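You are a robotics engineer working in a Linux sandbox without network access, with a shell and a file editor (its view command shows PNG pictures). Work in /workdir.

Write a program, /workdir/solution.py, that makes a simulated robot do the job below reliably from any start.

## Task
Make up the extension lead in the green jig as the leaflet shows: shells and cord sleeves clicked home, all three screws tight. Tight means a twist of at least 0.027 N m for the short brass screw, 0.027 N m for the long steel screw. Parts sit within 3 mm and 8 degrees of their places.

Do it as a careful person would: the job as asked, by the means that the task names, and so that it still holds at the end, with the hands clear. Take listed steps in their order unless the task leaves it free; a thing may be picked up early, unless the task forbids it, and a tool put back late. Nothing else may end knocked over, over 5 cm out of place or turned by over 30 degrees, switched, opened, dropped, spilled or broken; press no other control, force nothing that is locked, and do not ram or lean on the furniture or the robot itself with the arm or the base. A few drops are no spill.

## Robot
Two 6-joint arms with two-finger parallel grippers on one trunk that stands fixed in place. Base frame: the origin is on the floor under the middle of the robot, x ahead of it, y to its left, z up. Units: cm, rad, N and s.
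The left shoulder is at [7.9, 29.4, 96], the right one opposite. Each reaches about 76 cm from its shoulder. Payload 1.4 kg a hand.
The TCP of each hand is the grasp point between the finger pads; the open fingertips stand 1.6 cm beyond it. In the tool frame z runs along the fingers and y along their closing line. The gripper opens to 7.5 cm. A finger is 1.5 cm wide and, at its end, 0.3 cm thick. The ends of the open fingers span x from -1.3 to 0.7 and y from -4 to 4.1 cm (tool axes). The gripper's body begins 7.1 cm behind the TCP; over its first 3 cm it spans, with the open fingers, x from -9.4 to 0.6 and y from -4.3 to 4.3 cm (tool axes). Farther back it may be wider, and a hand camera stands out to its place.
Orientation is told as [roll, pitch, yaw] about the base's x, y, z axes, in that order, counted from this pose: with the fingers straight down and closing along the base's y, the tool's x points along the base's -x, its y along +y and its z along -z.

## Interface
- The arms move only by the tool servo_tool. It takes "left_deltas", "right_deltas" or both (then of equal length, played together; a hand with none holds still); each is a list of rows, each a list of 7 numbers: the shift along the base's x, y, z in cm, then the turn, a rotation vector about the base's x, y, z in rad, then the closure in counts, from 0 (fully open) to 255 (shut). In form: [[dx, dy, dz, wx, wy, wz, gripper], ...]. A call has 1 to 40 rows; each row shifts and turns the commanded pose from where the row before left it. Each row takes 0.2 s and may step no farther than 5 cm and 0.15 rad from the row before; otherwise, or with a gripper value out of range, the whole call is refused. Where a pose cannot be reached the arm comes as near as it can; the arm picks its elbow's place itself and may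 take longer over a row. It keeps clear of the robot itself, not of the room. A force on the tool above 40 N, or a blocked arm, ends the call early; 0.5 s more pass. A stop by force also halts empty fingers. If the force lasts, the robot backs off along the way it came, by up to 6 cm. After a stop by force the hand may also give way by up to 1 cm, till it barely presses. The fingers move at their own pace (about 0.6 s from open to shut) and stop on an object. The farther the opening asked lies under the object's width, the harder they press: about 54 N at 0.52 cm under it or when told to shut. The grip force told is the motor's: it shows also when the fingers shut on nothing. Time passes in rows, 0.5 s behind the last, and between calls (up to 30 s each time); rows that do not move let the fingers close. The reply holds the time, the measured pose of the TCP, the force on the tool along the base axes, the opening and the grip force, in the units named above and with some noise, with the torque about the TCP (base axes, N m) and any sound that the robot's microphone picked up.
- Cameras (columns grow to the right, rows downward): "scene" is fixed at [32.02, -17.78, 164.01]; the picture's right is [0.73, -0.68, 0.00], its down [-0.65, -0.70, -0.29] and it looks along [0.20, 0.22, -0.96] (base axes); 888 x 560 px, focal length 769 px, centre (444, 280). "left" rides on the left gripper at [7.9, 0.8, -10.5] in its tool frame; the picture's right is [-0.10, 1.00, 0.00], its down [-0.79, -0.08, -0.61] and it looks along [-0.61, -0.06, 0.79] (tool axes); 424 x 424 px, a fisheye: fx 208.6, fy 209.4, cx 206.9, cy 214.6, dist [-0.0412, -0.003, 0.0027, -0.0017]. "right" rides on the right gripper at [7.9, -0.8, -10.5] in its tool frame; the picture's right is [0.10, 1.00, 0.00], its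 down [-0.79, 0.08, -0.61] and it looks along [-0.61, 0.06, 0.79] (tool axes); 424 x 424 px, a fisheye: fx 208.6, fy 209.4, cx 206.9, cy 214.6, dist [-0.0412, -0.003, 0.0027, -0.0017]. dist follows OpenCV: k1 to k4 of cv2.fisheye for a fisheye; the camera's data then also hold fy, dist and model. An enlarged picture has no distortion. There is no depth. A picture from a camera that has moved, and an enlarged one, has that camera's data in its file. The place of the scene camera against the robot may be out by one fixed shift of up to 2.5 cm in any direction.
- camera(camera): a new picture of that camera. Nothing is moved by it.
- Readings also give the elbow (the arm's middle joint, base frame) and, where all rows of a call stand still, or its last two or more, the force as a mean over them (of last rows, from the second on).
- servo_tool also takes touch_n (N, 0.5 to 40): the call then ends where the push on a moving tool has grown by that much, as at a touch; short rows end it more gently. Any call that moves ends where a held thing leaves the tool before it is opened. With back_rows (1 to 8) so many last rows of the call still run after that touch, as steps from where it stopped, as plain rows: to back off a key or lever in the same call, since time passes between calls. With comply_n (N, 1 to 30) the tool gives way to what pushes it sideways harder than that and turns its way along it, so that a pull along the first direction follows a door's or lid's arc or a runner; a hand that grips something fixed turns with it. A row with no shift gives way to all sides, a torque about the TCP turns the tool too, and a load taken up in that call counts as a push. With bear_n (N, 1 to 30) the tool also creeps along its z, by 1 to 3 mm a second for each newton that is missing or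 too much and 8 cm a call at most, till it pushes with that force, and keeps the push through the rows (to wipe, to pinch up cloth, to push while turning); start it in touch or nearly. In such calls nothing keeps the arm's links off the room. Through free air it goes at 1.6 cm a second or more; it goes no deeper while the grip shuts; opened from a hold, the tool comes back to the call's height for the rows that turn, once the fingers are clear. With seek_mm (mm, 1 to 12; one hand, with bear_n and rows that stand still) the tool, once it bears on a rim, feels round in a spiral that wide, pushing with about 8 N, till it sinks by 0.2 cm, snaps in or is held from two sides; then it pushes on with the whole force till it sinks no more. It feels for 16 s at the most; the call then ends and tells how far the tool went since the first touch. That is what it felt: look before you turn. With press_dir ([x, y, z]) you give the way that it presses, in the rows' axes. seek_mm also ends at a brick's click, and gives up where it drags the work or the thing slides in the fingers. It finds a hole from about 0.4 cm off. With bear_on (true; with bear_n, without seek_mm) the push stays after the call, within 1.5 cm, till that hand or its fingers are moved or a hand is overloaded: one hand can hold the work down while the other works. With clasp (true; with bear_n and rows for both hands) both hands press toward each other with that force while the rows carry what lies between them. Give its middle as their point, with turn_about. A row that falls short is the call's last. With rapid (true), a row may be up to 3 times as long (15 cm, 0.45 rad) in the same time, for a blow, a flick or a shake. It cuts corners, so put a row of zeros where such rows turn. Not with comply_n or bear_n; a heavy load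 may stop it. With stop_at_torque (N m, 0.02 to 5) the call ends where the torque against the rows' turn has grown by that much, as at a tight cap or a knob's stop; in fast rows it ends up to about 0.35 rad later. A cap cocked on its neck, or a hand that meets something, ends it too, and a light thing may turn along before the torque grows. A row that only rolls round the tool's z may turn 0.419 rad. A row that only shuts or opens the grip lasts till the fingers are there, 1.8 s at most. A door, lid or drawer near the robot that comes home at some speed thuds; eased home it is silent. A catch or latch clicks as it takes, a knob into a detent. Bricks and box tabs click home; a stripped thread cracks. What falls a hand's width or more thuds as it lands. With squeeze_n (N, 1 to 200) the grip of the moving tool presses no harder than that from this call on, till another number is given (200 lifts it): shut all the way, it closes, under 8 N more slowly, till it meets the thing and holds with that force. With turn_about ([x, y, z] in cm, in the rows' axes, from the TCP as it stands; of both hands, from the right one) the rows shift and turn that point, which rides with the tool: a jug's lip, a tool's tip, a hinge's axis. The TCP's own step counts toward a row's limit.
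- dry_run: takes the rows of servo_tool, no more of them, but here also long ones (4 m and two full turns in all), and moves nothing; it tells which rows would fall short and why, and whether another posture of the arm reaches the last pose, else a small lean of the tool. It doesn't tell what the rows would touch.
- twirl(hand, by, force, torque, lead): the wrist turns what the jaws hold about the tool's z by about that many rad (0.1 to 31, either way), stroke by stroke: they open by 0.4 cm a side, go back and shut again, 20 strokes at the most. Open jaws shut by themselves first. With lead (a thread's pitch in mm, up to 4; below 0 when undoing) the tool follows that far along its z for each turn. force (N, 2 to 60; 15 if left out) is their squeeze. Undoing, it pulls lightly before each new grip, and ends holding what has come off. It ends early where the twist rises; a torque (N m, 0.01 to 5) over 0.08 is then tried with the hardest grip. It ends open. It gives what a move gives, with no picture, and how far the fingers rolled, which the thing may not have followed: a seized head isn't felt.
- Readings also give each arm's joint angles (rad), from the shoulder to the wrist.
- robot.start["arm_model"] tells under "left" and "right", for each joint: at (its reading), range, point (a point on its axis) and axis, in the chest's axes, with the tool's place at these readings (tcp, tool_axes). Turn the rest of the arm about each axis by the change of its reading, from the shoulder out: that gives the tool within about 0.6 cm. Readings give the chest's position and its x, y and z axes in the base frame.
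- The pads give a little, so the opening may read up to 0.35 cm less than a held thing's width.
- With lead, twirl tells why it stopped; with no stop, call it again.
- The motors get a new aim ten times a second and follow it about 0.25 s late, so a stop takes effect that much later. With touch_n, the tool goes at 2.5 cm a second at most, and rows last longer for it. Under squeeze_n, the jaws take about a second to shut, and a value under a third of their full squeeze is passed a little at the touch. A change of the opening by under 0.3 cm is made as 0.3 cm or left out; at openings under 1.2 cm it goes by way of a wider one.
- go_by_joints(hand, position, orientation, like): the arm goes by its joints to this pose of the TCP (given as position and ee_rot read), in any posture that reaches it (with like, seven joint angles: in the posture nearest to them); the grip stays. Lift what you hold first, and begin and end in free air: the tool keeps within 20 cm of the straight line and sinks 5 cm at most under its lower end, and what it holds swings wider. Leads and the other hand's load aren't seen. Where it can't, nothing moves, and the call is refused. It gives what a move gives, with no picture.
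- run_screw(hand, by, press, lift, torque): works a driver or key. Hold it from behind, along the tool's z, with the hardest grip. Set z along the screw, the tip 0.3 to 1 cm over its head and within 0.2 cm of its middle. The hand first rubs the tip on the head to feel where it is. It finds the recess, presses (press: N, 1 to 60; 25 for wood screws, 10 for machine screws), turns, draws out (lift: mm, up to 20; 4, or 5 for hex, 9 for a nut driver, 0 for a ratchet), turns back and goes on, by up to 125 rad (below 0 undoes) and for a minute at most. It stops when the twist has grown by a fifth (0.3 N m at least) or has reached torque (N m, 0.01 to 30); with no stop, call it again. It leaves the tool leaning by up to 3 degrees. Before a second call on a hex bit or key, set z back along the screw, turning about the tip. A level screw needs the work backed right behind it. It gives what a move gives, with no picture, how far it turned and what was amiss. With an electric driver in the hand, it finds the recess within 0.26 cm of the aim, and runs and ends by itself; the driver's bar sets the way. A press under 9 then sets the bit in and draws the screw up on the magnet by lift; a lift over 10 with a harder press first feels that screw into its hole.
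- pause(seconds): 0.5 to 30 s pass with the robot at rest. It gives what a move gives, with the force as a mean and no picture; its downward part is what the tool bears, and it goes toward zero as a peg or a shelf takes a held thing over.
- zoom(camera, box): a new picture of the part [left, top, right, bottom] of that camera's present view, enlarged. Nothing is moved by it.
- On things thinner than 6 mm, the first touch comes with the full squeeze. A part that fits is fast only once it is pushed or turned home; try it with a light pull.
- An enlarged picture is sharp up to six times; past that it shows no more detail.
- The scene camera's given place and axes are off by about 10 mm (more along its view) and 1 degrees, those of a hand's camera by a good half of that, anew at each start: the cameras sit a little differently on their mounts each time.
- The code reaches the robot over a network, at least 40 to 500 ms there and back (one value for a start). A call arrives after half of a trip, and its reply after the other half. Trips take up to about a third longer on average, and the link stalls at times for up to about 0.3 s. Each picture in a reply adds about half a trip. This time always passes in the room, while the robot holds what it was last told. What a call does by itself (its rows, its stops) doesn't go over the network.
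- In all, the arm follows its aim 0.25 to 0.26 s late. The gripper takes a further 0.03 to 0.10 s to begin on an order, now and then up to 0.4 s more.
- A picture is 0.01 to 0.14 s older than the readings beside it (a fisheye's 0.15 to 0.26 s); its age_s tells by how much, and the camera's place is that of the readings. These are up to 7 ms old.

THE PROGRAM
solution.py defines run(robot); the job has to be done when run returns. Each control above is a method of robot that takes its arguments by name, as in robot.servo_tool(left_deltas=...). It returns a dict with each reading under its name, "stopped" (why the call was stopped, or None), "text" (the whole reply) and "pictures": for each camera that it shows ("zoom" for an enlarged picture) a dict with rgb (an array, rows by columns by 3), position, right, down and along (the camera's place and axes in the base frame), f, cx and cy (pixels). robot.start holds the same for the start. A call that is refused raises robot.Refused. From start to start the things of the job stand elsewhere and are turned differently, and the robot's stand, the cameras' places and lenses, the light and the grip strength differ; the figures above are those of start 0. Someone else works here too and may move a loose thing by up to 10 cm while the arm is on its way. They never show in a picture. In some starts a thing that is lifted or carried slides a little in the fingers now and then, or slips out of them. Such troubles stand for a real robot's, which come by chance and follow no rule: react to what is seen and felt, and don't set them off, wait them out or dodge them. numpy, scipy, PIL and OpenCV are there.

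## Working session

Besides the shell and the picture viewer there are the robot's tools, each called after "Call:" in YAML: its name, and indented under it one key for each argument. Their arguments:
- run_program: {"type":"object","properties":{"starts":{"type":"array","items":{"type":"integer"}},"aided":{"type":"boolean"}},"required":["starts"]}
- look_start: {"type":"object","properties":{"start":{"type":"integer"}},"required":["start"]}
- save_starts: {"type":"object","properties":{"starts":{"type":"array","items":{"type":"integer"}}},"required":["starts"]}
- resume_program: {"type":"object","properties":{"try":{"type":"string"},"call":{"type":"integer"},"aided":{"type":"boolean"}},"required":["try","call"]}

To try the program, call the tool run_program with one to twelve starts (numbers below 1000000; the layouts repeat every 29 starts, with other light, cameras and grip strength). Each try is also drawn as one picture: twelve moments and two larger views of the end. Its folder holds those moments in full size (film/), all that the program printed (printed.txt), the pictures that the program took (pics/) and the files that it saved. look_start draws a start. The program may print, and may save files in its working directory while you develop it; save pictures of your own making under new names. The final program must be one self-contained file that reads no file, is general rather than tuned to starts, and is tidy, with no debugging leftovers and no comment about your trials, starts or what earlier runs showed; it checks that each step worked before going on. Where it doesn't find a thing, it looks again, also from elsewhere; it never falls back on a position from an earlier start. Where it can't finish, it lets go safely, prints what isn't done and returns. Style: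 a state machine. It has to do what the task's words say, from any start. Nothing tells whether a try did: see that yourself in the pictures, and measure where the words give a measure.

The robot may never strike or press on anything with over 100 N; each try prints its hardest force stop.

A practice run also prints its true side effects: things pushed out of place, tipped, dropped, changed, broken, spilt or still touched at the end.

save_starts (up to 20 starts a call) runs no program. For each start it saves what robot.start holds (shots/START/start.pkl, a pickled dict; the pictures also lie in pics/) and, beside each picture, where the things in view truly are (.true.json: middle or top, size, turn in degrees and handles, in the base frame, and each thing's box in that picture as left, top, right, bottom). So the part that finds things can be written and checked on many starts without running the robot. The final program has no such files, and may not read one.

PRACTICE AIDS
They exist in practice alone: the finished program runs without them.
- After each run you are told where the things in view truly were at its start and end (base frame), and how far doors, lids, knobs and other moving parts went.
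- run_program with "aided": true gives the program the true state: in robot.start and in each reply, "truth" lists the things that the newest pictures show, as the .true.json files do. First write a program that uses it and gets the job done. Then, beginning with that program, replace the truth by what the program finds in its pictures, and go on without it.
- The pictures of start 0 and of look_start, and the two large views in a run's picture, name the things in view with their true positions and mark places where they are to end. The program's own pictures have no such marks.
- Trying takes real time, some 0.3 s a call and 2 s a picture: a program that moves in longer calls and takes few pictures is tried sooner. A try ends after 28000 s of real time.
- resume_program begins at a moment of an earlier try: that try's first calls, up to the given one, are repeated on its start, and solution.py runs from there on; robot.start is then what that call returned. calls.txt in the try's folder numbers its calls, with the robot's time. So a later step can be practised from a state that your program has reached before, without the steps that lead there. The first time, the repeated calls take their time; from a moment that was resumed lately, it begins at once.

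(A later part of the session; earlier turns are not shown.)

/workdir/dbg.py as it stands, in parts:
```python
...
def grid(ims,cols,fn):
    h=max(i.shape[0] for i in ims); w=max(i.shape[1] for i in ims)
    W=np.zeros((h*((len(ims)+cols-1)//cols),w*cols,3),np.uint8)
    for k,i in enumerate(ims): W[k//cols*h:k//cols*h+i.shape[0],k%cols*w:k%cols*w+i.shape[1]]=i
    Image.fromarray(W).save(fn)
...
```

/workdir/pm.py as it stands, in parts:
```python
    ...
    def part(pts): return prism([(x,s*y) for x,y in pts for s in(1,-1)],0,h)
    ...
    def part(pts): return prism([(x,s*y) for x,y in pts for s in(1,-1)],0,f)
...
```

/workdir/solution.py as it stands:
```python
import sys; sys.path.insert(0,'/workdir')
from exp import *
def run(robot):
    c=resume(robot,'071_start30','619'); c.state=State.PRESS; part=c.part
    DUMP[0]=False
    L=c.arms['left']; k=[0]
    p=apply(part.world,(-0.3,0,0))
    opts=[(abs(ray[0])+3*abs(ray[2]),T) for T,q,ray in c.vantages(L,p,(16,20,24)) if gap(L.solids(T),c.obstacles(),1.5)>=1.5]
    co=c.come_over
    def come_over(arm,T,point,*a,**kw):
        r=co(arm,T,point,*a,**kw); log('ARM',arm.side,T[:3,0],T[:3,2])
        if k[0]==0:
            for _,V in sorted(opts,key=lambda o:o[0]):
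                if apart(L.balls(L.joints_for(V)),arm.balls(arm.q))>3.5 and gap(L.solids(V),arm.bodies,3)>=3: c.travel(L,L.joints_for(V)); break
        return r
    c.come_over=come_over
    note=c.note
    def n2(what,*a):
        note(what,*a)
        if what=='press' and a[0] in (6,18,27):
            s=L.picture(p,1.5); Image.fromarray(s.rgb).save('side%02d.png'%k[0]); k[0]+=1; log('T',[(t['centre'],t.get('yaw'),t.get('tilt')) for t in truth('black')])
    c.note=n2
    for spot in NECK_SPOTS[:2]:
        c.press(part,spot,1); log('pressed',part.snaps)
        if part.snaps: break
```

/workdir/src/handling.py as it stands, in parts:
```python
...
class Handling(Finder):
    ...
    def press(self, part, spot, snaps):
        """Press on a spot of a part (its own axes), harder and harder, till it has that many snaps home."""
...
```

Call:
resume_program:
  try: "071_start30"
  call: 619
  aided: true

```text
start 30: the program ran to its end; ended at 1350 s after 64 calls; force stops 0; side effects: none; picture: runs/072_start30/film.png
truly, at the start (base frame, cm): brass prong middle [49.4, 12.2, 73.3], turned 104.0 degrees; brass contact rail middle [48.8, 18.5, 74.3], turned -90.0 degrees; brass prong middle [45.7, 12.9, 73.3], turned -6.0 degrees; brass contact rail middle [54.1, 24.3, 73.5], turned 20.0 degrees; white lower shell middle [60.8, 9.5, 74.0], turned -90.0 degrees; cream lower shell middle [61.0, 18.5, 74.0], turned -90.0 degrees; white upper shell middle [54.6, 9.5, 74.0], turned -90.0 degrees; cream upper shell middle [57.1, 34.3, 73.1], turned 90.0 degrees; white cord sleeve middle [57.0, -16.1, 74.0], turned -90.0 degrees; black cord sleeve middle [51.2, -16.6, 74.0], turned -90.0 degrees; yellow flat screwdriver middle [60.1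, 26.8, 79.7], turned -90.0 degrees; green jig middle [53.8, -2.0, 74.4], turned -90.0 degrees; orange tester screwdriver middle [68.0, 30.1, 72.6], turned -12.0 degrees; lead work board middle [53.8, -5.0, 74.6], turned -90.0 degrees; white plug middle [72.2, 27.9, 74.0], turned 161.0 degrees; white plug middle [72.8, 24.1, 73.3], turned -151.0 degrees
truly, at the end (base frame, cm): brass prong middle [57.6, -2.1, 75.1], turned -89.0 degrees; brass contact rail middle [51.9, -1.7, 75.3], turned -91.0 degrees; brass prong middle [55.7, -2.2, 75.1], turned -89.0 degrees; brass contact rail middle [50.0, -1.7, 75.3], turned -91.0 degrees; white lower shell middle [56.7, -4.3, 74.9], turned -90.0 degrees; cream lower shell middle [50.9, -2.1, 75.0], turned -91.0 degrees; white upper shell middle [54.4, 9.4, 74.0], turned -91.0 degrees; cream upper shell middle [57.1, 34.3, 73.1], turned 90.0 degrees; white cord sleeve middle [56.6, -16.2, 74.0], turned -91.0 degrees; black cord sleeve middle [50.9, -6.9, 75.7], turned -87.0 degrees; green jig middle [53.5, -2.1, 74.4], turned -91.0 degrees; lead work board middle [53.5, -5.1, 74.6], turned -91.0 degrees; short grey cord middle [53.6, -25.5, 73.4]; extension lead leaflet middle [77.5, -5.8, 84.4], turned -90.0 degrees; yellow flat screwdriver middle [60.1, 26.6, 79.7], turned -91.0 degrees; white plug middle [72.8, 24.1, 73.3], turned -151.0 degrees
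```

```bash
cd /workdir; grep -E 'ARM|\] T |press (6|18|27)|pressed' runs/072_start30/log.txt | sed -E 's/ +/ /g' | cut -c1-120; python3 -c "
from dbg import *
import glob
grid([np.array(Image.open(f)) for f in sorted(glob.glob('/workdir/runs/072_start30/side*.png'))],3,'/workdir/pics/a.png')"
```

```text
[626 1264s] ARM right [-0.978 0. 0.208] [-0.208 0. -0.978]
[634 1276s] press 6 [ 0.78 -0.44 9.321] [ 4.424 -2.644 2.551]
[635 1276s] T [([50.9, -6.9, 75.4], -85.0, 7)]
[638 1282s] press 18 [ 1.063 -1.389 19.916] [ 4.563 -2.844 2.244]
[639 1282s] T [([50.9, -6.9, 75.4], -85.0, 7)]
[642 1288s] press 27 [ 0.772 -0.648 27.95 ] [ 4.698 -3.319 1.58 ]
[643 1288s] T [([50.9, -6.9, 75.4], -85.0, 8)]
[648 1297s] pressed 0
[660 1316s] ARM right [-0.978 0. 0.208] [-0.208 0. -0.978]
[669 1329s] press 6 [0.237 0.637 8.416] [ 4.65 -2.686 2.566]
[670 1329s] T [([50.9, -6.9, 75.4], -87.0, 8)]
[673 1335s] press 18 [ 0.837 -0.958 19.648] [ 4.744 -2.947 2.282]
[674 1335s] T [([50.9, -7.0, 75.4], -87.0, 9)]
[677 1341s] press 27 [ 0.947 -1.175 27.277] [ 4.932 -3.337 1.728]
[678 1341s] T [([50.9, -7.0, 75.4], -87.0, 9)]
[683 1350s] pressed 0
```

View /workdir/pics/a.png

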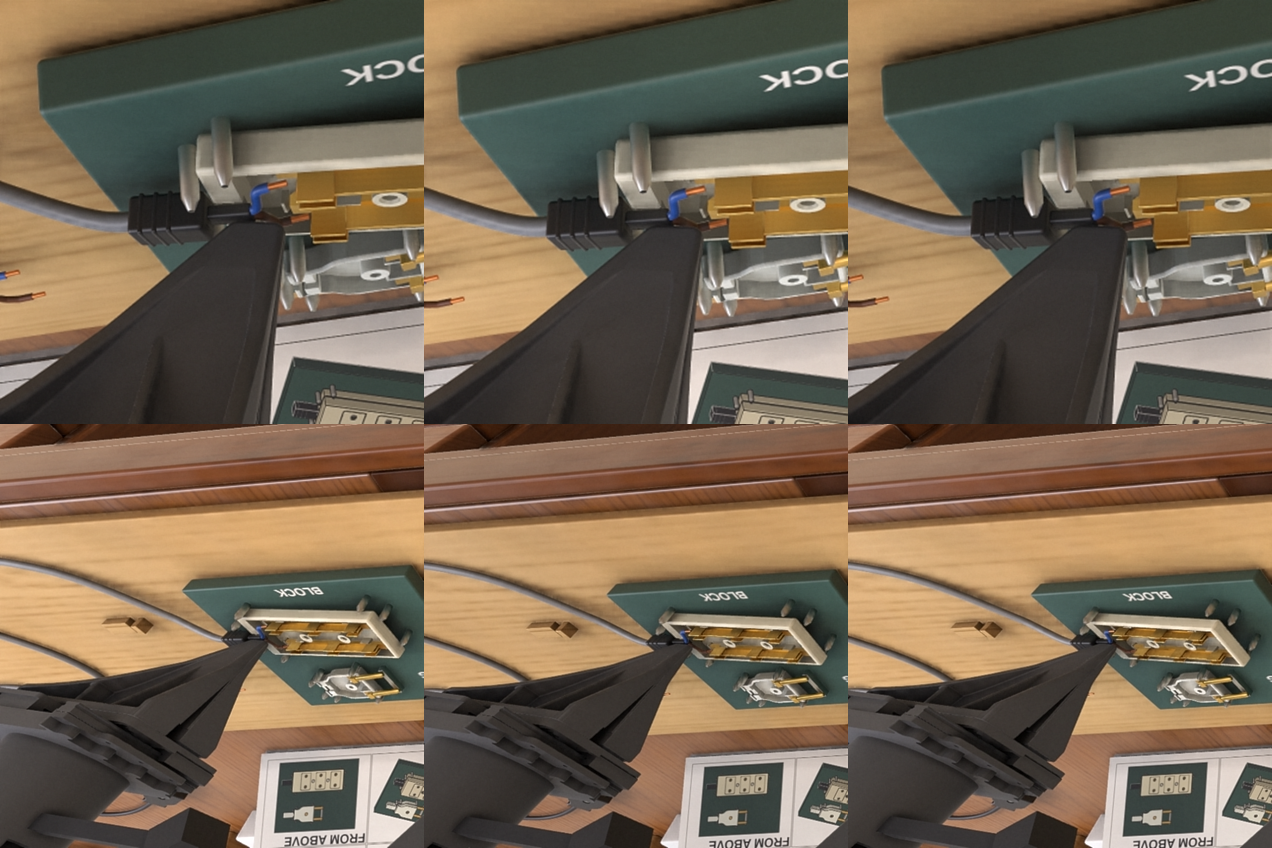

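```bash
cd /workdir; sed -i "s/for spot in NECK_SPOTS\[:2\]:/for spot in [(-0.95,0,.14),(-1.15,0,.12),(-0.3,0,.14)]:/; s/a\[0\] in (6,18,27)/a[0] in (6,15,21,27)/" solution.py; grep -h -A1 'pressed 1' runs/071_start3[569]/log.txt runs/071_start40/log.txt >/dev/null; for s in 35 36 39 40; do grep -B3 -A2 'pressed 1' runs/071_start$s/log.txt | grep -E 'press [0-9]|TRUE' | head -4 | sed -E 's/ +/ /g; s/ [0-9]+s\]/]/; s/est.*//' | cut -c1-42 | tr '\n' ' '; echo; done
```

```text
[624] press 18 [ 0.324 -1.227 18.988] [ 4. [628] TRUE [ 4.8 -2.4 2.4 7. 0. ]  [701] press 18 [-0.068 -0.098 17.63 ] [3.7 [705] TRUE [3.6 3.3 2.3 1. 4. ]  
[654] press 21 [ 0.483 -0.937 21.155] [ 4. [658] TRUE [ 4.8 -2.5 2.4 4. 0. ]  [727] press 21 [-0.009 0.076 20.252] [3.72 [731] TRUE [ 3.6 3.2 2.3 -1. 0. ]  
[643] press 30 [-1.227 1.576 27.387] [ 4.4 [647] TRUE [ 4.8 -2.5 2.4 5. 0. ]  [710] press 24 [ 0.16 -0.822 22.435] [3.66 [714] TRUE [ 3.5 3.1 2.3 -1. 0. ]  
```

Call:
resume_program:
  try: "071_start30"
  call: 619
  aided: true

```text
start 30: the program ran to its end; ended at 1396 s after 94 calls; force stops 0; side effects: none; picture: runs/073_start30/film.png
truly, at the start (base frame, cm): brass prong middle [49.4, 12.2, 73.3], turned 104.0 degrees; brass contact rail middle [48.8, 18.5, 74.3], turned -90.0 degrees; brass prong middle [45.7, 12.9, 73.3], turned -6.0 degrees; brass contact rail middle [54.1, 24.3, 73.5], turned 20.0 degrees; white lower shell middle [60.8, 9.5, 74.0], turned -90.0 degrees; cream lower shell middle [61.0, 18.5, 74.0], turned -90.0 degrees; white upper shell middle [54.6, 9.5, 74.0], turned -90.0 degrees; cream upper shell middle [57.1, 34.3, 73.1], turned 90.0 degrees; white cord sleeve middle [57.0, -16.1, 74.0], turned -90.0 degrees; black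 cord sleeve middle [51.2, -16.6, 74.0], turned -90.0 degrees; yellow flat screwdriver middle [60.1, 26.8, 79.7], turned -90.0 degrees; green jig middle [53.8, -2.0, 74.4], turned -90.0 degrees; orange tester screwdriver middle [68.0, 30.1, 72.6], turned -12.0 degrees; lead work board middle [53.8, -5.0, 74.6], turned -90.0 degrees; white plug middle [72.2, 27.9, 74.0], turned 161.0 degrees; white plug middle [72.8, 24.1, 73.3], turned -151.0 degrees
truly, at the end (base frame, cm): brass prong middle [57.6, -2.1, 75.1], turned -89.0 degrees; brass contact rail middle [51.9, -1.7, 75.3], turned -91.0 degrees; brass prong middle [55.7, -2.2, 75.1], turned -89.0 degrees; brass contact rail middle [50.0, -1.7, 75.3], turned -91.0 degrees; white lower shell middle [56.7, -4.3, 74.9], turned -90.0 degrees; cream lower shell middle [50.9, -2.1, 75.0], turned -91.0 degrees; white upper shell middle [54.4, 9.4, 74.0], turned -91.0 degrees; cream upper shell middle [57.1, 34.3, 73.1], turned 90.0 degrees; white cord sleeve middle [56.6, -16.2, 74.0], turned -91.0 degrees; black cord sleeve middle [50.9, -6.9, 75.6], turned -86.0 degrees; short brass screw middle [48.9, 24.6, 73.2], turned -45.0 degrees; green jig middle [53.5, -2.1, 74.4], turned -91.0 degrees; lead work board middle [53.5, -5.1, 74.6], turned -91.0 degrees; short grey cord middle [53.6, -25.5, 73.4]; extension lead leaflet middle [77.5, -5.8, 84.4], turned -90.0 degrees; yellow flat screwdriver middle [60.1, 26.6, 79.7], turned -91.0 degrees
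```

```bash
cd /workdir; grep -E 'ARM|\] T |press (6|15|21|27)|pressed|SOUND' runs/073_start30/log.txt | sed -E 's/ +/ /g' | cut -c1-100
```

```text
[627 1272s] ARM right [-0.866 -0.5 0. ] [ 0. 0. -1.]
[634 1283s] press 6 [ 0.54 -0.87 7.916] [ 4.059 -2.712 2.551]
[635 1283s] T [([50.9, -6.9, 75.4], -86.0, 1)]
[637 1287s] press 15 [-0.353 0.812 17.085] [ 4.166 -2.778 2.398]
[638 1287s] T [([50.9, -6.9, 75.4], -86.0, 1)]
[640 1291s] press 21 [-0.331 0.23 22.571] [ 4.158 -2.866 2.226]
[641 1291s] T [([50.9, -6.9, 75.4], -86.0, 1)]
[643 1295s] press 27 [ 0.862 -1.66 27.673] [ 4.219 -3.082 1.923]
[644 1295s] T [([51.0, -6.9, 75.4], -86.0, 1)]
[649 1304s] pressed 0
[656 1315s] ARM right [-0.866 -0.5 0. ] [ 0. 0. -1.]
[667 1331s] press 6 [ 0.14 -1.213 10.672] [ 3.821 -2.742 2.487]
[668 1331s] T [([51.0, -6.9, 75.4], -85.0, 1)]
[670 1336s] press 15 [ 0.365 -0.531 20.628] [ 3.896 -2.787 2.301]
[671 1336s] T [([51.0, -6.9, 75.4], -85.0, 1)]
[673 1340s] press 21 [ 0.022 -0.059 25.671] [ 3.978 -2.966 2.053]
[674 1340s] T [([51.0, -6.9, 75.4], -85.0, 1)]
[676 1344s] press 27 [ 1.039 -1.368 30.455] [ 3.643 -3.11 2.984]
[677 1344s] T [([51.0, -6.9, 75.6], -85.0, 5)]
[681 1351s] pressed 0
[691 1365s] ARM right [-0.978 0. 0.208] [-0.208 0. -0.978]
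[698 1375s] press 6 [0.052 0.476 8.404] [ 4.621 -2.807 2.528]
[699 1375s] T [([50.9, -7.0, 75.4], -85.0, 8)]
[701 1379s] press 15 [ 0.702 -0.538 16.8 ] [ 4.8 -2.867 2.295]
[702 1379s] T [([50.9, -7.0, 75.4], -85.0, 9)]
[704 1383s] press 21 [ 1.115 -1.312 22.506] [ 4.868 -3.102 2.076]
[705 1383s] T [([50.9, -7.0, 75.4], -85.0, 9)]
[707 1387s] press 27 [ 0.635 -0.944 26.787] [ 4.97 -3.309 1.738]
[708 1387s] T [([50.9, -7.0, 75.4], -85.0, 10)]
[713 1396s] pressed 0
```

```bash
cd /workdir; python3 - <<'E'
s=open('solution.py').read()
i=s.index('    for spot in [')
s=s[:i]+'''    ft=c.fingertip
    for spot,yaw,pitch in [((-1.1,0,.14),0,24),((-1.2,0,.12),0,24),((-1.0,0,.14),0,24)]:
        c.fingertip=lambda s,t,f: ft(s,np.radians([yaw]),f,np.radians([pitch]))
        c.press(part,spot,1); log('pressed',part.snaps)
        if part.snaps: break
'''
s=s.replace("(6,15,21,27)","(6,18)")
open('solution.py','w').write(s)
E
```

```text
(no output)
```

Call:
resume_program:
  try: "071_start30"
  call: 619
  aided: true

```text
start 30: the program ran to its end; ended at 1353 s after 66 calls; force stops 0; side effects: none; picture: runs/074_start30/film.png
truly, at the start (base frame, cm): brass prong middle [49.4, 12.2, 73.3], turned 104.0 degrees; brass contact rail middle [48.8, 18.5, 74.3], turned -90.0 degrees; brass prong middle [45.7, 12.9, 73.3], turned -6.0 degrees; brass contact rail middle [54.1, 24.3, 73.5], turned 20.0 degrees; white lower shell middle [60.8, 9.5, 74.0], turned -90.0 degrees; cream lower shell middle [61.0, 18.5, 74.0], turned -90.0 degrees; white upper shell middle [54.6, 9.5, 74.0], turned -90.0 degrees; cream upper shell middle [57.1, 34.3, 73.1], turned 90.0 degrees; white cord sleeve middle [57.0, -16.1, 74.0], turned -90.0 degrees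; black cord sleeve middle [51.2, -16.6, 74.0], turned -90.0 degrees; yellow flat screwdriver middle [60.1, 26.8, 79.7], turned -90.0 degrees; green jig middle [53.8, -2.0, 74.4], turned -90.0 degrees; orange tester screwdriver middle [68.0, 30.1, 72.6], turned -12.0 degrees; lead work board middle [53.8, -5.0, 74.6], turned -90.0 degrees; white plug middle [72.2, 27.9, 74.0], turned 161.0 degrees; white plug middle [72.8, 24.1, 73.3], turned -151.0 degrees
truly, at the end (base frame, cm): brass prong middle [57.6, -2.1, 75.1], turned -89.0 degrees; brass contact rail middle [51.9, -1.6, 75.3], turned -90.0 degrees; brass prong middle [55.7, -2.2, 75.1], turned -89.0 degrees; brass contact rail middle [50.0, -1.6, 75.3], turned -90.0 degrees; white lower shell middle [56.7, -4.3, 74.9], turned -90.0 degrees; cream lower shell middle [50.9, -2.1, 75.0], turned -91.0 degrees; white upper shell middle [54.4, 9.4, 74.0], turned -91.0 degrees; cream upper shell middle [57.1, 34.3, 73.1], turned 90.0 degrees; white cord sleeve middle [56.6, -16.2, 74.0], turned -91.0 degrees; black cord sleeve middle [50.9, -6.9, 75.4], turned -85.0 degrees; short brass screw middle [48.9, 24.5, 73.2], turned -45.0 degrees; green jig middle [53.5, -2.1, 74.4], turned -91.0 degrees; lead work board middle [53.5, -5.1, 74.6], turned -91.0 degrees; short grey cord middle [53.6, -25.5, 73.4]; extension lead leaflet middle [77.5, -5.8, 84.4], turned -90.0 degrees; yellow flat screwdriver middle [60.1, 26.6, 79.7], turned -91.0 degrees
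```

```bash
cd /workdir; grep -E 'ARM|\] T |press [0-9]|pressed|SOUND' runs/074_start30/log.txt | sed -E 's/ +/ /g' | cut -c1-100 | grep -vE 'press (21|24|27)'
```

```text
[626 1264s] ARM right [-0.914 0. 0.407] [-0.407 0. -0.914]
[638 1281s] press 6 [ 0.504 -0.616 10.539] [ 3.93 -2.657 2.526]
[639 1281s] T [([51.0, -6.9, 75.5], -86.0, 1)]
[640 1283s] press 11 [ 0.172 -0.028 15.071] [ 3.93 -2.772 2.403]
[641 1285s] press 15 [ 0.491 -1.084 18.726] [ 4.013 -2.835 2.294]
[642 1287s] press 18 [ 1.105 -1.307 21.777] [ 4.038 -2.938 2.202]
[643 1287s] T [([51.0, -6.9, 75.4], -86.0, 1)]
[647 1295s] press 30 [ 0.574 1.563 30.315] [ 3.504 -2.873 2.764]
[651 1301s] pressed 0
[659 1316s] ARM right [-0.914 0. 0.407] [-0.407 0. -0.914]
[673 1334s] press 6 [-0.709 0.283 7.288] [ 3.973 -2.823 2.371]
[674 1334s] T [([50.9, -7.0, 75.4], -83.0, 1)]
[675 1336s] press 11 [-0.13 0.017 12.85 ] [ 3.839 -3.013 2.239]
[676 1338s] press 15 [-0.091 -0.657 16.476] [ 3.995 -3.042 2.111]
[677 1340s] press 18 [-0.976 0.855 17.791] [ 4.029 -3.126 1.941]
[678 1340s] T [([50.9, -7.0, 75.5], -83.0, 4)]
[681 1346s] SOUND heard: snap
[685 1353s] pressed 1
```

```bash
cd /workdir; wc -l src/*; ls runs | tail -5
```

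```text
      6 src/HEAD.txt
      0 src/__pycache__
    306 src/arm.py
    376 src/cell.py
    275 src/detect.py
    211 src/driving.py
    443 src/fit.py
    108 src/grips.py
     39 src/hand.py
    271 src/handling.py
    300 src/job.py
    138 src/kin.py
    173 src/parts.py
    130 src/passing.py
    247 src/plan.py
     68 src/search.py
   3091 total
071_start40
071_start41
072_start30
073_start30
074_start30wc: src/__pycache__: Is a directory
```

```bash
cd /workdir; cat src/job.py; cat solution.py
```

```text
from driving import *

# ---------------------------------------------------------------- the job, as a state machine

Step = namedtuple("Step", "kind onto seats mouth drops snaps spots", defaults=[0, ()])
POLES = (POLE_Y, -POLE_Y)
BLOCK, PLUG, BLOCK_LID, PLUG_LID = "cream lower shell", "white lower shell", "cream upper shell", "white upper shell"
NECK_SPOTS = [(x, 0, 0.14) for x in (-0.6, -0.45, -0.8)]

# A part begins to enter at the mouth's height above its seat, is let go within the drops above it,
# and is pressed at the spots till its snaps are heard.
LEAFLET = [
    Step(BLOCK, "jig", [(0, BLOCK_Y, JIG_SEAT)], 1.25, (0, 0.6)),
    Step(PLUG, "jig", [(PLUG_X, PLUG_Y, JIG_SEAT)], 1.05, (0, 0.5)),
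    *[Step("prong", PLUG, [(-2.25, y, 0.55) for y in POLES], 0.5, (0, 0.2))] * 2,
    *[Step("rail", BLOCK, [(RAIL_X, y, 0.75) for y in POLES], 0.7, (0, 0.3))] * 2,
    Step("black sleeve", BLOCK, [(5.02, 0, 0.86)], 0.45, (0, 0.1), 1, NECK_SPOTS),
    Step("white sleeve", PLUG, [(2.07, 0, 0.66)], 0.45, (0, 0.1), 1, NECK_SPOTS),
    Step(BLOCK_LID, BLOCK, [(0, 0, BLOCK_SEAM)], 0.6, (0, 0.4), 2, [(x, 0, 1.13) for x in (-0.5, 2.6, -3.0)]),
    Step(PLUG_LID, PLUG, [(0, 0, PLUG_SEAM)], 0.5, (0, 0.3), 2, [(x, 0, 0.66) for x in (0.15, -1.1, 0.8)]),
    *[Step("steel screw", BLOCK_LID, [(x, 0, 1.37) for x in BLOCK_SCREWS], 1.56, (0.44, 0.64))] * 2,
    Step("brass screw", PLUG_LID, [(PLUG_SCREW, 0, 0.9)], 1.2, (0.3, 0.6)),
]
SCATTERED = ((BLOCK_LID, 1), ("rail", 2), ("prong", 2), ("brass screw", 1), ("steel screw", 2))
LESSONS = (("right", [(0, 0, 0), (12, 0, 0), (-12, -3, 0), (0, 0, 0)]), ("left", [(-14, -3, 0), (-26, -3, 0), (-4, -3, 0), (-20, -4, 0)]))
SCATTER, TROUBLES_PER_STEP = np.array([-24.0, -2.0, 0.0]), 10

State = Enum("State", "REGISTER LEARN SURVEY NEXT FIND FREE PICK ROUTE PASS LAY SEAT CHECK PRESS DRAG FETCH TIGHTEN STOW RESTORE RECOVER FINISH END")


class Job(Driving):
    def __init__(self, robot):
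        super().__init__(robot)
        self.todo, self.seated, self.tight = list(LEAFLET), [], []
        self.part = self.grip = self.route = self.how = self.seat = self.trouble = self.failed = self.jig_home = None
        self.unregistered, self.unlearnt, self.unsurveyed, self.overview = list(SIDES), list(LESSONS), list(SCATTERED), []
        self.troubles, self.stowed, self.state = 0, True, State.REGISTER

    def run(self):
        while self.state is not State.END:
            self.note("state", self.state.name)
            try:
                self.state = getattr(self, "on_" + self.state.name.lower())()
            except Exception as trouble:
                self.note("trouble", trouble)
                self.trouble, self.failed, self.troubles = trouble, self.state, self.troubles + 1
                given_up = State.END if self.failed is State.FINISH else State.FINISH
                self.state = given_up if self.troubles > TROUBLES_PER_STEP or self.failed is State.FINISH else State.RECOVER

    @property
    def holder(self):
        return next((arm for arm in self.arms.values() if arm.held is not None), None)

    @property
    def wanted(self):
        return self.todo[0].kind if self.todo else "screwdriver"

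    @property
    def slack_screws(self):
        return [part for part in self.seated if part.kind.endswith("screw") and part not in self.tight]

    def loose(self, kind):
        return [part for part in self.parts if part.kind == kind and part not in self.seated]

    def goal(self):
        step = self.todo[0]
        onto = next(body for body in [self.jig] + self.seated if body.kind == step.onto)
        taken = [part.T[:3, 3] for part in self.seated if part.parent is onto]
        free = [seat for seat in step.seats if all(np.linalg.norm(place - seat) > 0.7 for place in taken)]
        return Goal(onto, [shift(*seat) @ S for seat in free for S in likenesses(step.kind)], step.mouth, step.drops)

    def onward(self):
        """The state that takes up the work from where it stands."""
        for pending, state in ((self.unregistered, State.REGISTER), (self.unlearnt, State.LEARN), (self.unsurveyed, State.SURVEY)):
            if pending:
                return state
        if self.todo:
            return State.PICK if self.holder is None else State.ROUTE
        if self.slack_screws:
            return State.DRAG if self.holder is None and self.jig_home is None and self.drag_needed(self.slack_screws) is not None else State.FETCH
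        if not self.stowed:
            return State.FETCH if self.holder is None else State.STOW
        return State.FINISH if self.jig_home is None else State.RESTORE

    def sits(self, part, seat):
        """Whether a part of the present step lies in a seat, or as far in it as it goes before it is pressed."""
        step, P = self.todo[0], self.goal().onto.world @ seat
        off = twist(inv(P) @ part.world)
        if part.kind.endswith("screw"):
            return np.linalg.norm(apply(inv(P) @ part.world, (0, 0, -0.5))[:2]) < 0.2 and off[2] < 0.2 and part.world[2, 2] > 0.985
        if step.spots:
            return np.hypot(*off[:2]) < 0.25 and off[2] < 0.55 and np.linalg.norm(off[3:]) < (0.4 if "sleeve" in step.kind else 0.15)
        return np.hypot(*off[:2]) < 0.2 and part.proud(P) < (0.3 if step.onto == "jig" else 0.23) and np.linalg.norm(off[3:]) < 0.2

    def step_done(self):
        if self.part.kind.endswith("screw"):
            self.part.T = self.seat
        self.seated.append(self.part)
        self.todo.pop(0)
        return State.NEXT

    # ---- states

    def on_register(self):
        arm = self.arms[self.unregistered[0]]
        self.other(arm).follow([PARKED])
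        self.register(arm)
        self.unregistered.pop(0)
        if not self.unregistered:
            self.parts = [Part(kind, T).doubt((0.05, 0.05, 0.03, 0.01, 0.01, 0.01)) for kind, T in HOMES.items()]
        return State.NEXT

    def on_learn(self):
        side, points = self.unlearnt[0]
        self.learn_arm(self.arms[side], points)
        if len(self.unlearnt) == 1:
            for arm in self.arms.values():
                self.calibrate_fingers(arm)
        self.unlearnt.pop(0)
        return State.NEXT

    def on_survey(self):
        kind, count = self.unsurveyed[0]
        self.overview = self.overview or self.scan([tile for tile in TILES if -45 < tile[0] < 0 and tile[1] < 7])
        self.locate(kind, self.overview, count - len(self.loose(kind)))
        self.unsurveyed.pop(0)
        return State.NEXT

    def on_next(self):
        self.part, self.troubles, self.berth = self.holder and self.holder.held, 0, BERTH
        return self.onward()

    def on_find(self):
        """Look for a part of the present step, in widening rings round where it was last seen."""
        distances = np.linalg.norm((TILES - self.last_seen.get(self.wanted, SCATTER))[:, :2], axis=1)
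        for near, far in ((-1, 7), (7, 15), (15, 28), (28, np.inf)):
            if self.locate(self.wanted, self.scan([tile for tile, d in zip(TILES, distances) if near < d <= far])):
                return self.onward()
        raise Stuck("no %s is to be seen" % self.wanted)

    def on_pick(self):
        goal, parts = self.goal(), self.loose(self.todo[0].kind)
        for part, seat in product(parts, goal.seats):
            if self.sits(part, seat):
                self.part, self.seat = part, seat
                part.attach(goal.onto)
                return State.CHECK
        if not parts:
            return State.FIND
        for part in parts:
            part.face_up()
        routes = [Route(self, part, goal) for part in [part for part in parts if gap([(part.world, part.solid)], [goal.onto], 1.0) < 1.0] or parts]
        _, hold, self.route = min(((*route.first_hold(), route) for route in routes), key=lambda option: option[0])
        self.part = self.route.part
        if hold is None:
            return State.FREE
        self.grip = hold.grip
        self.pick(self.part, hold)
        return State.ROUTE

    def on_free(self):
        """Carry or push a part that cannot be taken on from where it lies to a better place."""
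        self.troubles, self.route, self.grip = self.troubles + 1, None, None
        if self.troubles > TROUBLES_PER_STEP:
            raise Stuck("the fingers cannot get at the %s" % self.part.kind)
        hold = self.any_hold(self.part, self.troubles)
        if hold is None:
            self.seek(self.shove(self.part, [part for part in self.parts if part not in self.seated and part.kind in GRIPS]))
        else:
            self.pick(self.part, hold)
            self.set_down(hold.arm)
            self.revisit(self.part)
        return State.PICK

    def on_route(self):
        arm = self.holder
        if self.part.kind.endswith(("screw", "prong")):
            self.inspect(arm)
        self.route = self.route or Route(self, self.part, self.goal())
        name, self.how = self.route.next_step(arm)
        return State[name]

    def on_pass(self):
        self.grip = self.how.grip
        self.hand_over(self.holder, self.how)
        return State.ROUTE

    def on_lay(self):
        hold, place = self.how
        self.put(hold, self.board, place, 0.6)
        return State.PICK

    def on_seat(self):
        hold, self.seat = self.how
        self.put(hold, self.route.goal.onto, self.seat, self.todo[0].mouth)
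        self.route = self.how = None
        return State.CHECK

    def on_check(self):
        self.note("check", self.part.kind, twist(inv(self.seat) @ self.part.T), self.part.proud(self.goal().onto.world @ self.seat))
        if not self.sits(self.part, self.seat):
            raise Stuck("the %s does not sit in its place" % self.part.kind)
        return State.PRESS if self.todo[0].spots else self.step_done()

    def on_press(self):
        step = self.todo[0]
        for spot in step.spots:
            self.press(self.part, spot, step.snaps)
            self.note("pressed", self.part.snaps, twist(inv(self.seat) @ self.part.T))
            if self.part.snaps >= step.snaps:
                return self.step_done()
        raise Stuck("the %s does not click" % self.part.kind)

    def on_drag(self):
        way, home = self.drag_needed(self.slack_screws), self.jig.T[:3, 3]
        self.drag_jig(home + way)
        self.jig_home = home
        return State.NEXT

    def on_fetch(self):
        if self.holder is None:
            self.part = next(iter(self.loose("screwdriver")), None)
            if self.part is None:
                return State.FIND
            self.stowed = False
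            self.fetch_driver(self.part)
        if not self.slack_screws:
            return State.STOW
        if self.holder.side == "left":
            self.pass_driver(self.holder)
        return State.TIGHTEN

    def on_tighten(self):
        screw = self.slack_screws[0]
        self.tighten(screw)
        self.tight.append(screw)
        return State.NEXT

    def on_stow(self):
        if self.holder.side == "right":
            self.pass_driver(self.holder)
        self.stow_driver()
        if np.linalg.norm(self.part.middle - apply(HOMES["screwdriver"], self.part.solid.middle)) > 1.5:
            raise Stuck("the screwdriver does not stand in its holder")
        self.stowed = True
        return State.NEXT

    def on_restore(self):
        self.drag_jig(self.jig_home)
        self.jig_home = None
        return State.NEXT

    def on_recover(self):
        """Get the hands clear, see what has become of the part in work, and go on from there."""
        arm, self.route = self.holder, None
        dropped = arm is not None and arm.emptied
        if dropped:
            self.part.attach(None)
            arm.held = None
        if self.unregistered:
            return State.REGISTER
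        for each in self.arms.values():
            self.withdraw(each)
        if isinstance(self.trouble, Crowded):
            self.berth = min(self.berth + 1, BERTH + 2)
        elif self.todo and self.grip is not None:
            shun(self.wanted, self.grip)
        if self.holder is not None and self.todo and self.failed in (State.ROUTE, State.FREE, State.RECOVER):
            self.set_down(self.holder)
        if isinstance(self.trouble, Askew):
            self.pass_driver(self.holder)
        elif self.holder is not None:
            self.park(self.other(self.holder))
            self.inspect(self.holder)
        elif self.part in self.parts and dropped:
            self.seek(self.part)
        elif self.part in self.parts:
            at_seat = self.failed in (State.SEAT, State.CHECK, State.PRESS)
            self.revisit(self.part, *[self.goal().onto.world @ self.seat] if at_seat else [])
        return self.onward()

    def on_finish(self):
        """Let go of what is held, take the hands away, and tell what is not done."""
        for arm in self.arms.values():
            with suppress(Exception):
                if arm.held is not None and not arm.emptied:
                    self.stow_driver() if arm.side == "left" and not self.todo else self.set_down(arm)
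        for arm in self.arms.values():
            arm.held = None
            with suppress(Exception):
                self.withdraw(arm)
                self.park(arm)
        undone = ["%s not fitted" % step.kind for step in self.todo] + ["%s not tight" % screw.kind for screw in self.slack_screws]
        undone += ["screwdriver not put back"] * (not self.stowed) + ["jig not put back"] * (self.jig_home is not None)
        print("Not done (%s): %s." % (self.trouble, ", ".join(undone)) if undone else "The extension lead is made up.")
        return State.END


def run(robot):
    Job(robot).run()
import sys; sys.path.insert(0,'/workdir')
from exp import *
def run(robot):
    c=resume(robot,'071_start30','619'); c.state=State.PRESS; part=c.part
    DUMP[0]=False
    L=c.arms['left']; k=[0]
    p=apply(part.world,(-0.3,0,0))
    opts=[(abs(ray[0])+3*abs(ray[2]),T) for T,q,ray in c.vantages(L,p,(16,20,24)) if gap(L.solids(T),c.obstacles(),1.5)>=1.5]
    co=c.come_over
    def come_over(arm,T,point,*a,**kw):
        r=co(arm,T,point,*a,**kw); log('ARM',arm.side,T[:3,0],T[:3,2])
        if k[0]==0:
            for _,V in sorted(opts,key=lambda o:o[0]):
                if apart(L.balls(L.joints_for(V)),arm.balls(arm.q))>3.5 and gap(L.solids(V),arm.bodies,3)>=3: c.travel(L,L.joints_for(V)); break
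        return r
    c.come_over=come_over
    note=c.note
    def n2(what,*a):
        note(what,*a)
        if what=='press' and a[0] in (6,18):
            s=L.picture(p,1.5); Image.fromarray(s.rgb).save('side%02d.png'%k[0]); k[0]+=1; log('T',[(t['centre'],t.get('yaw'),t.get('tilt')) for t in truth('black')])
    c.note=n2
    ft=c.fingertip
    for spot,yaw,pitch in [((-1.1,0,.14),0,24),((-1.2,0,.12),0,24),((-1.0,0,.14),0,24)]:
        c.fingertip=lambda s,t,f: ft(s,np.radians([yaw]),f,np.radians([pitch]))
        c.press(part,spot,1); log('pressed',part.snaps)
        if part.snaps: break
```

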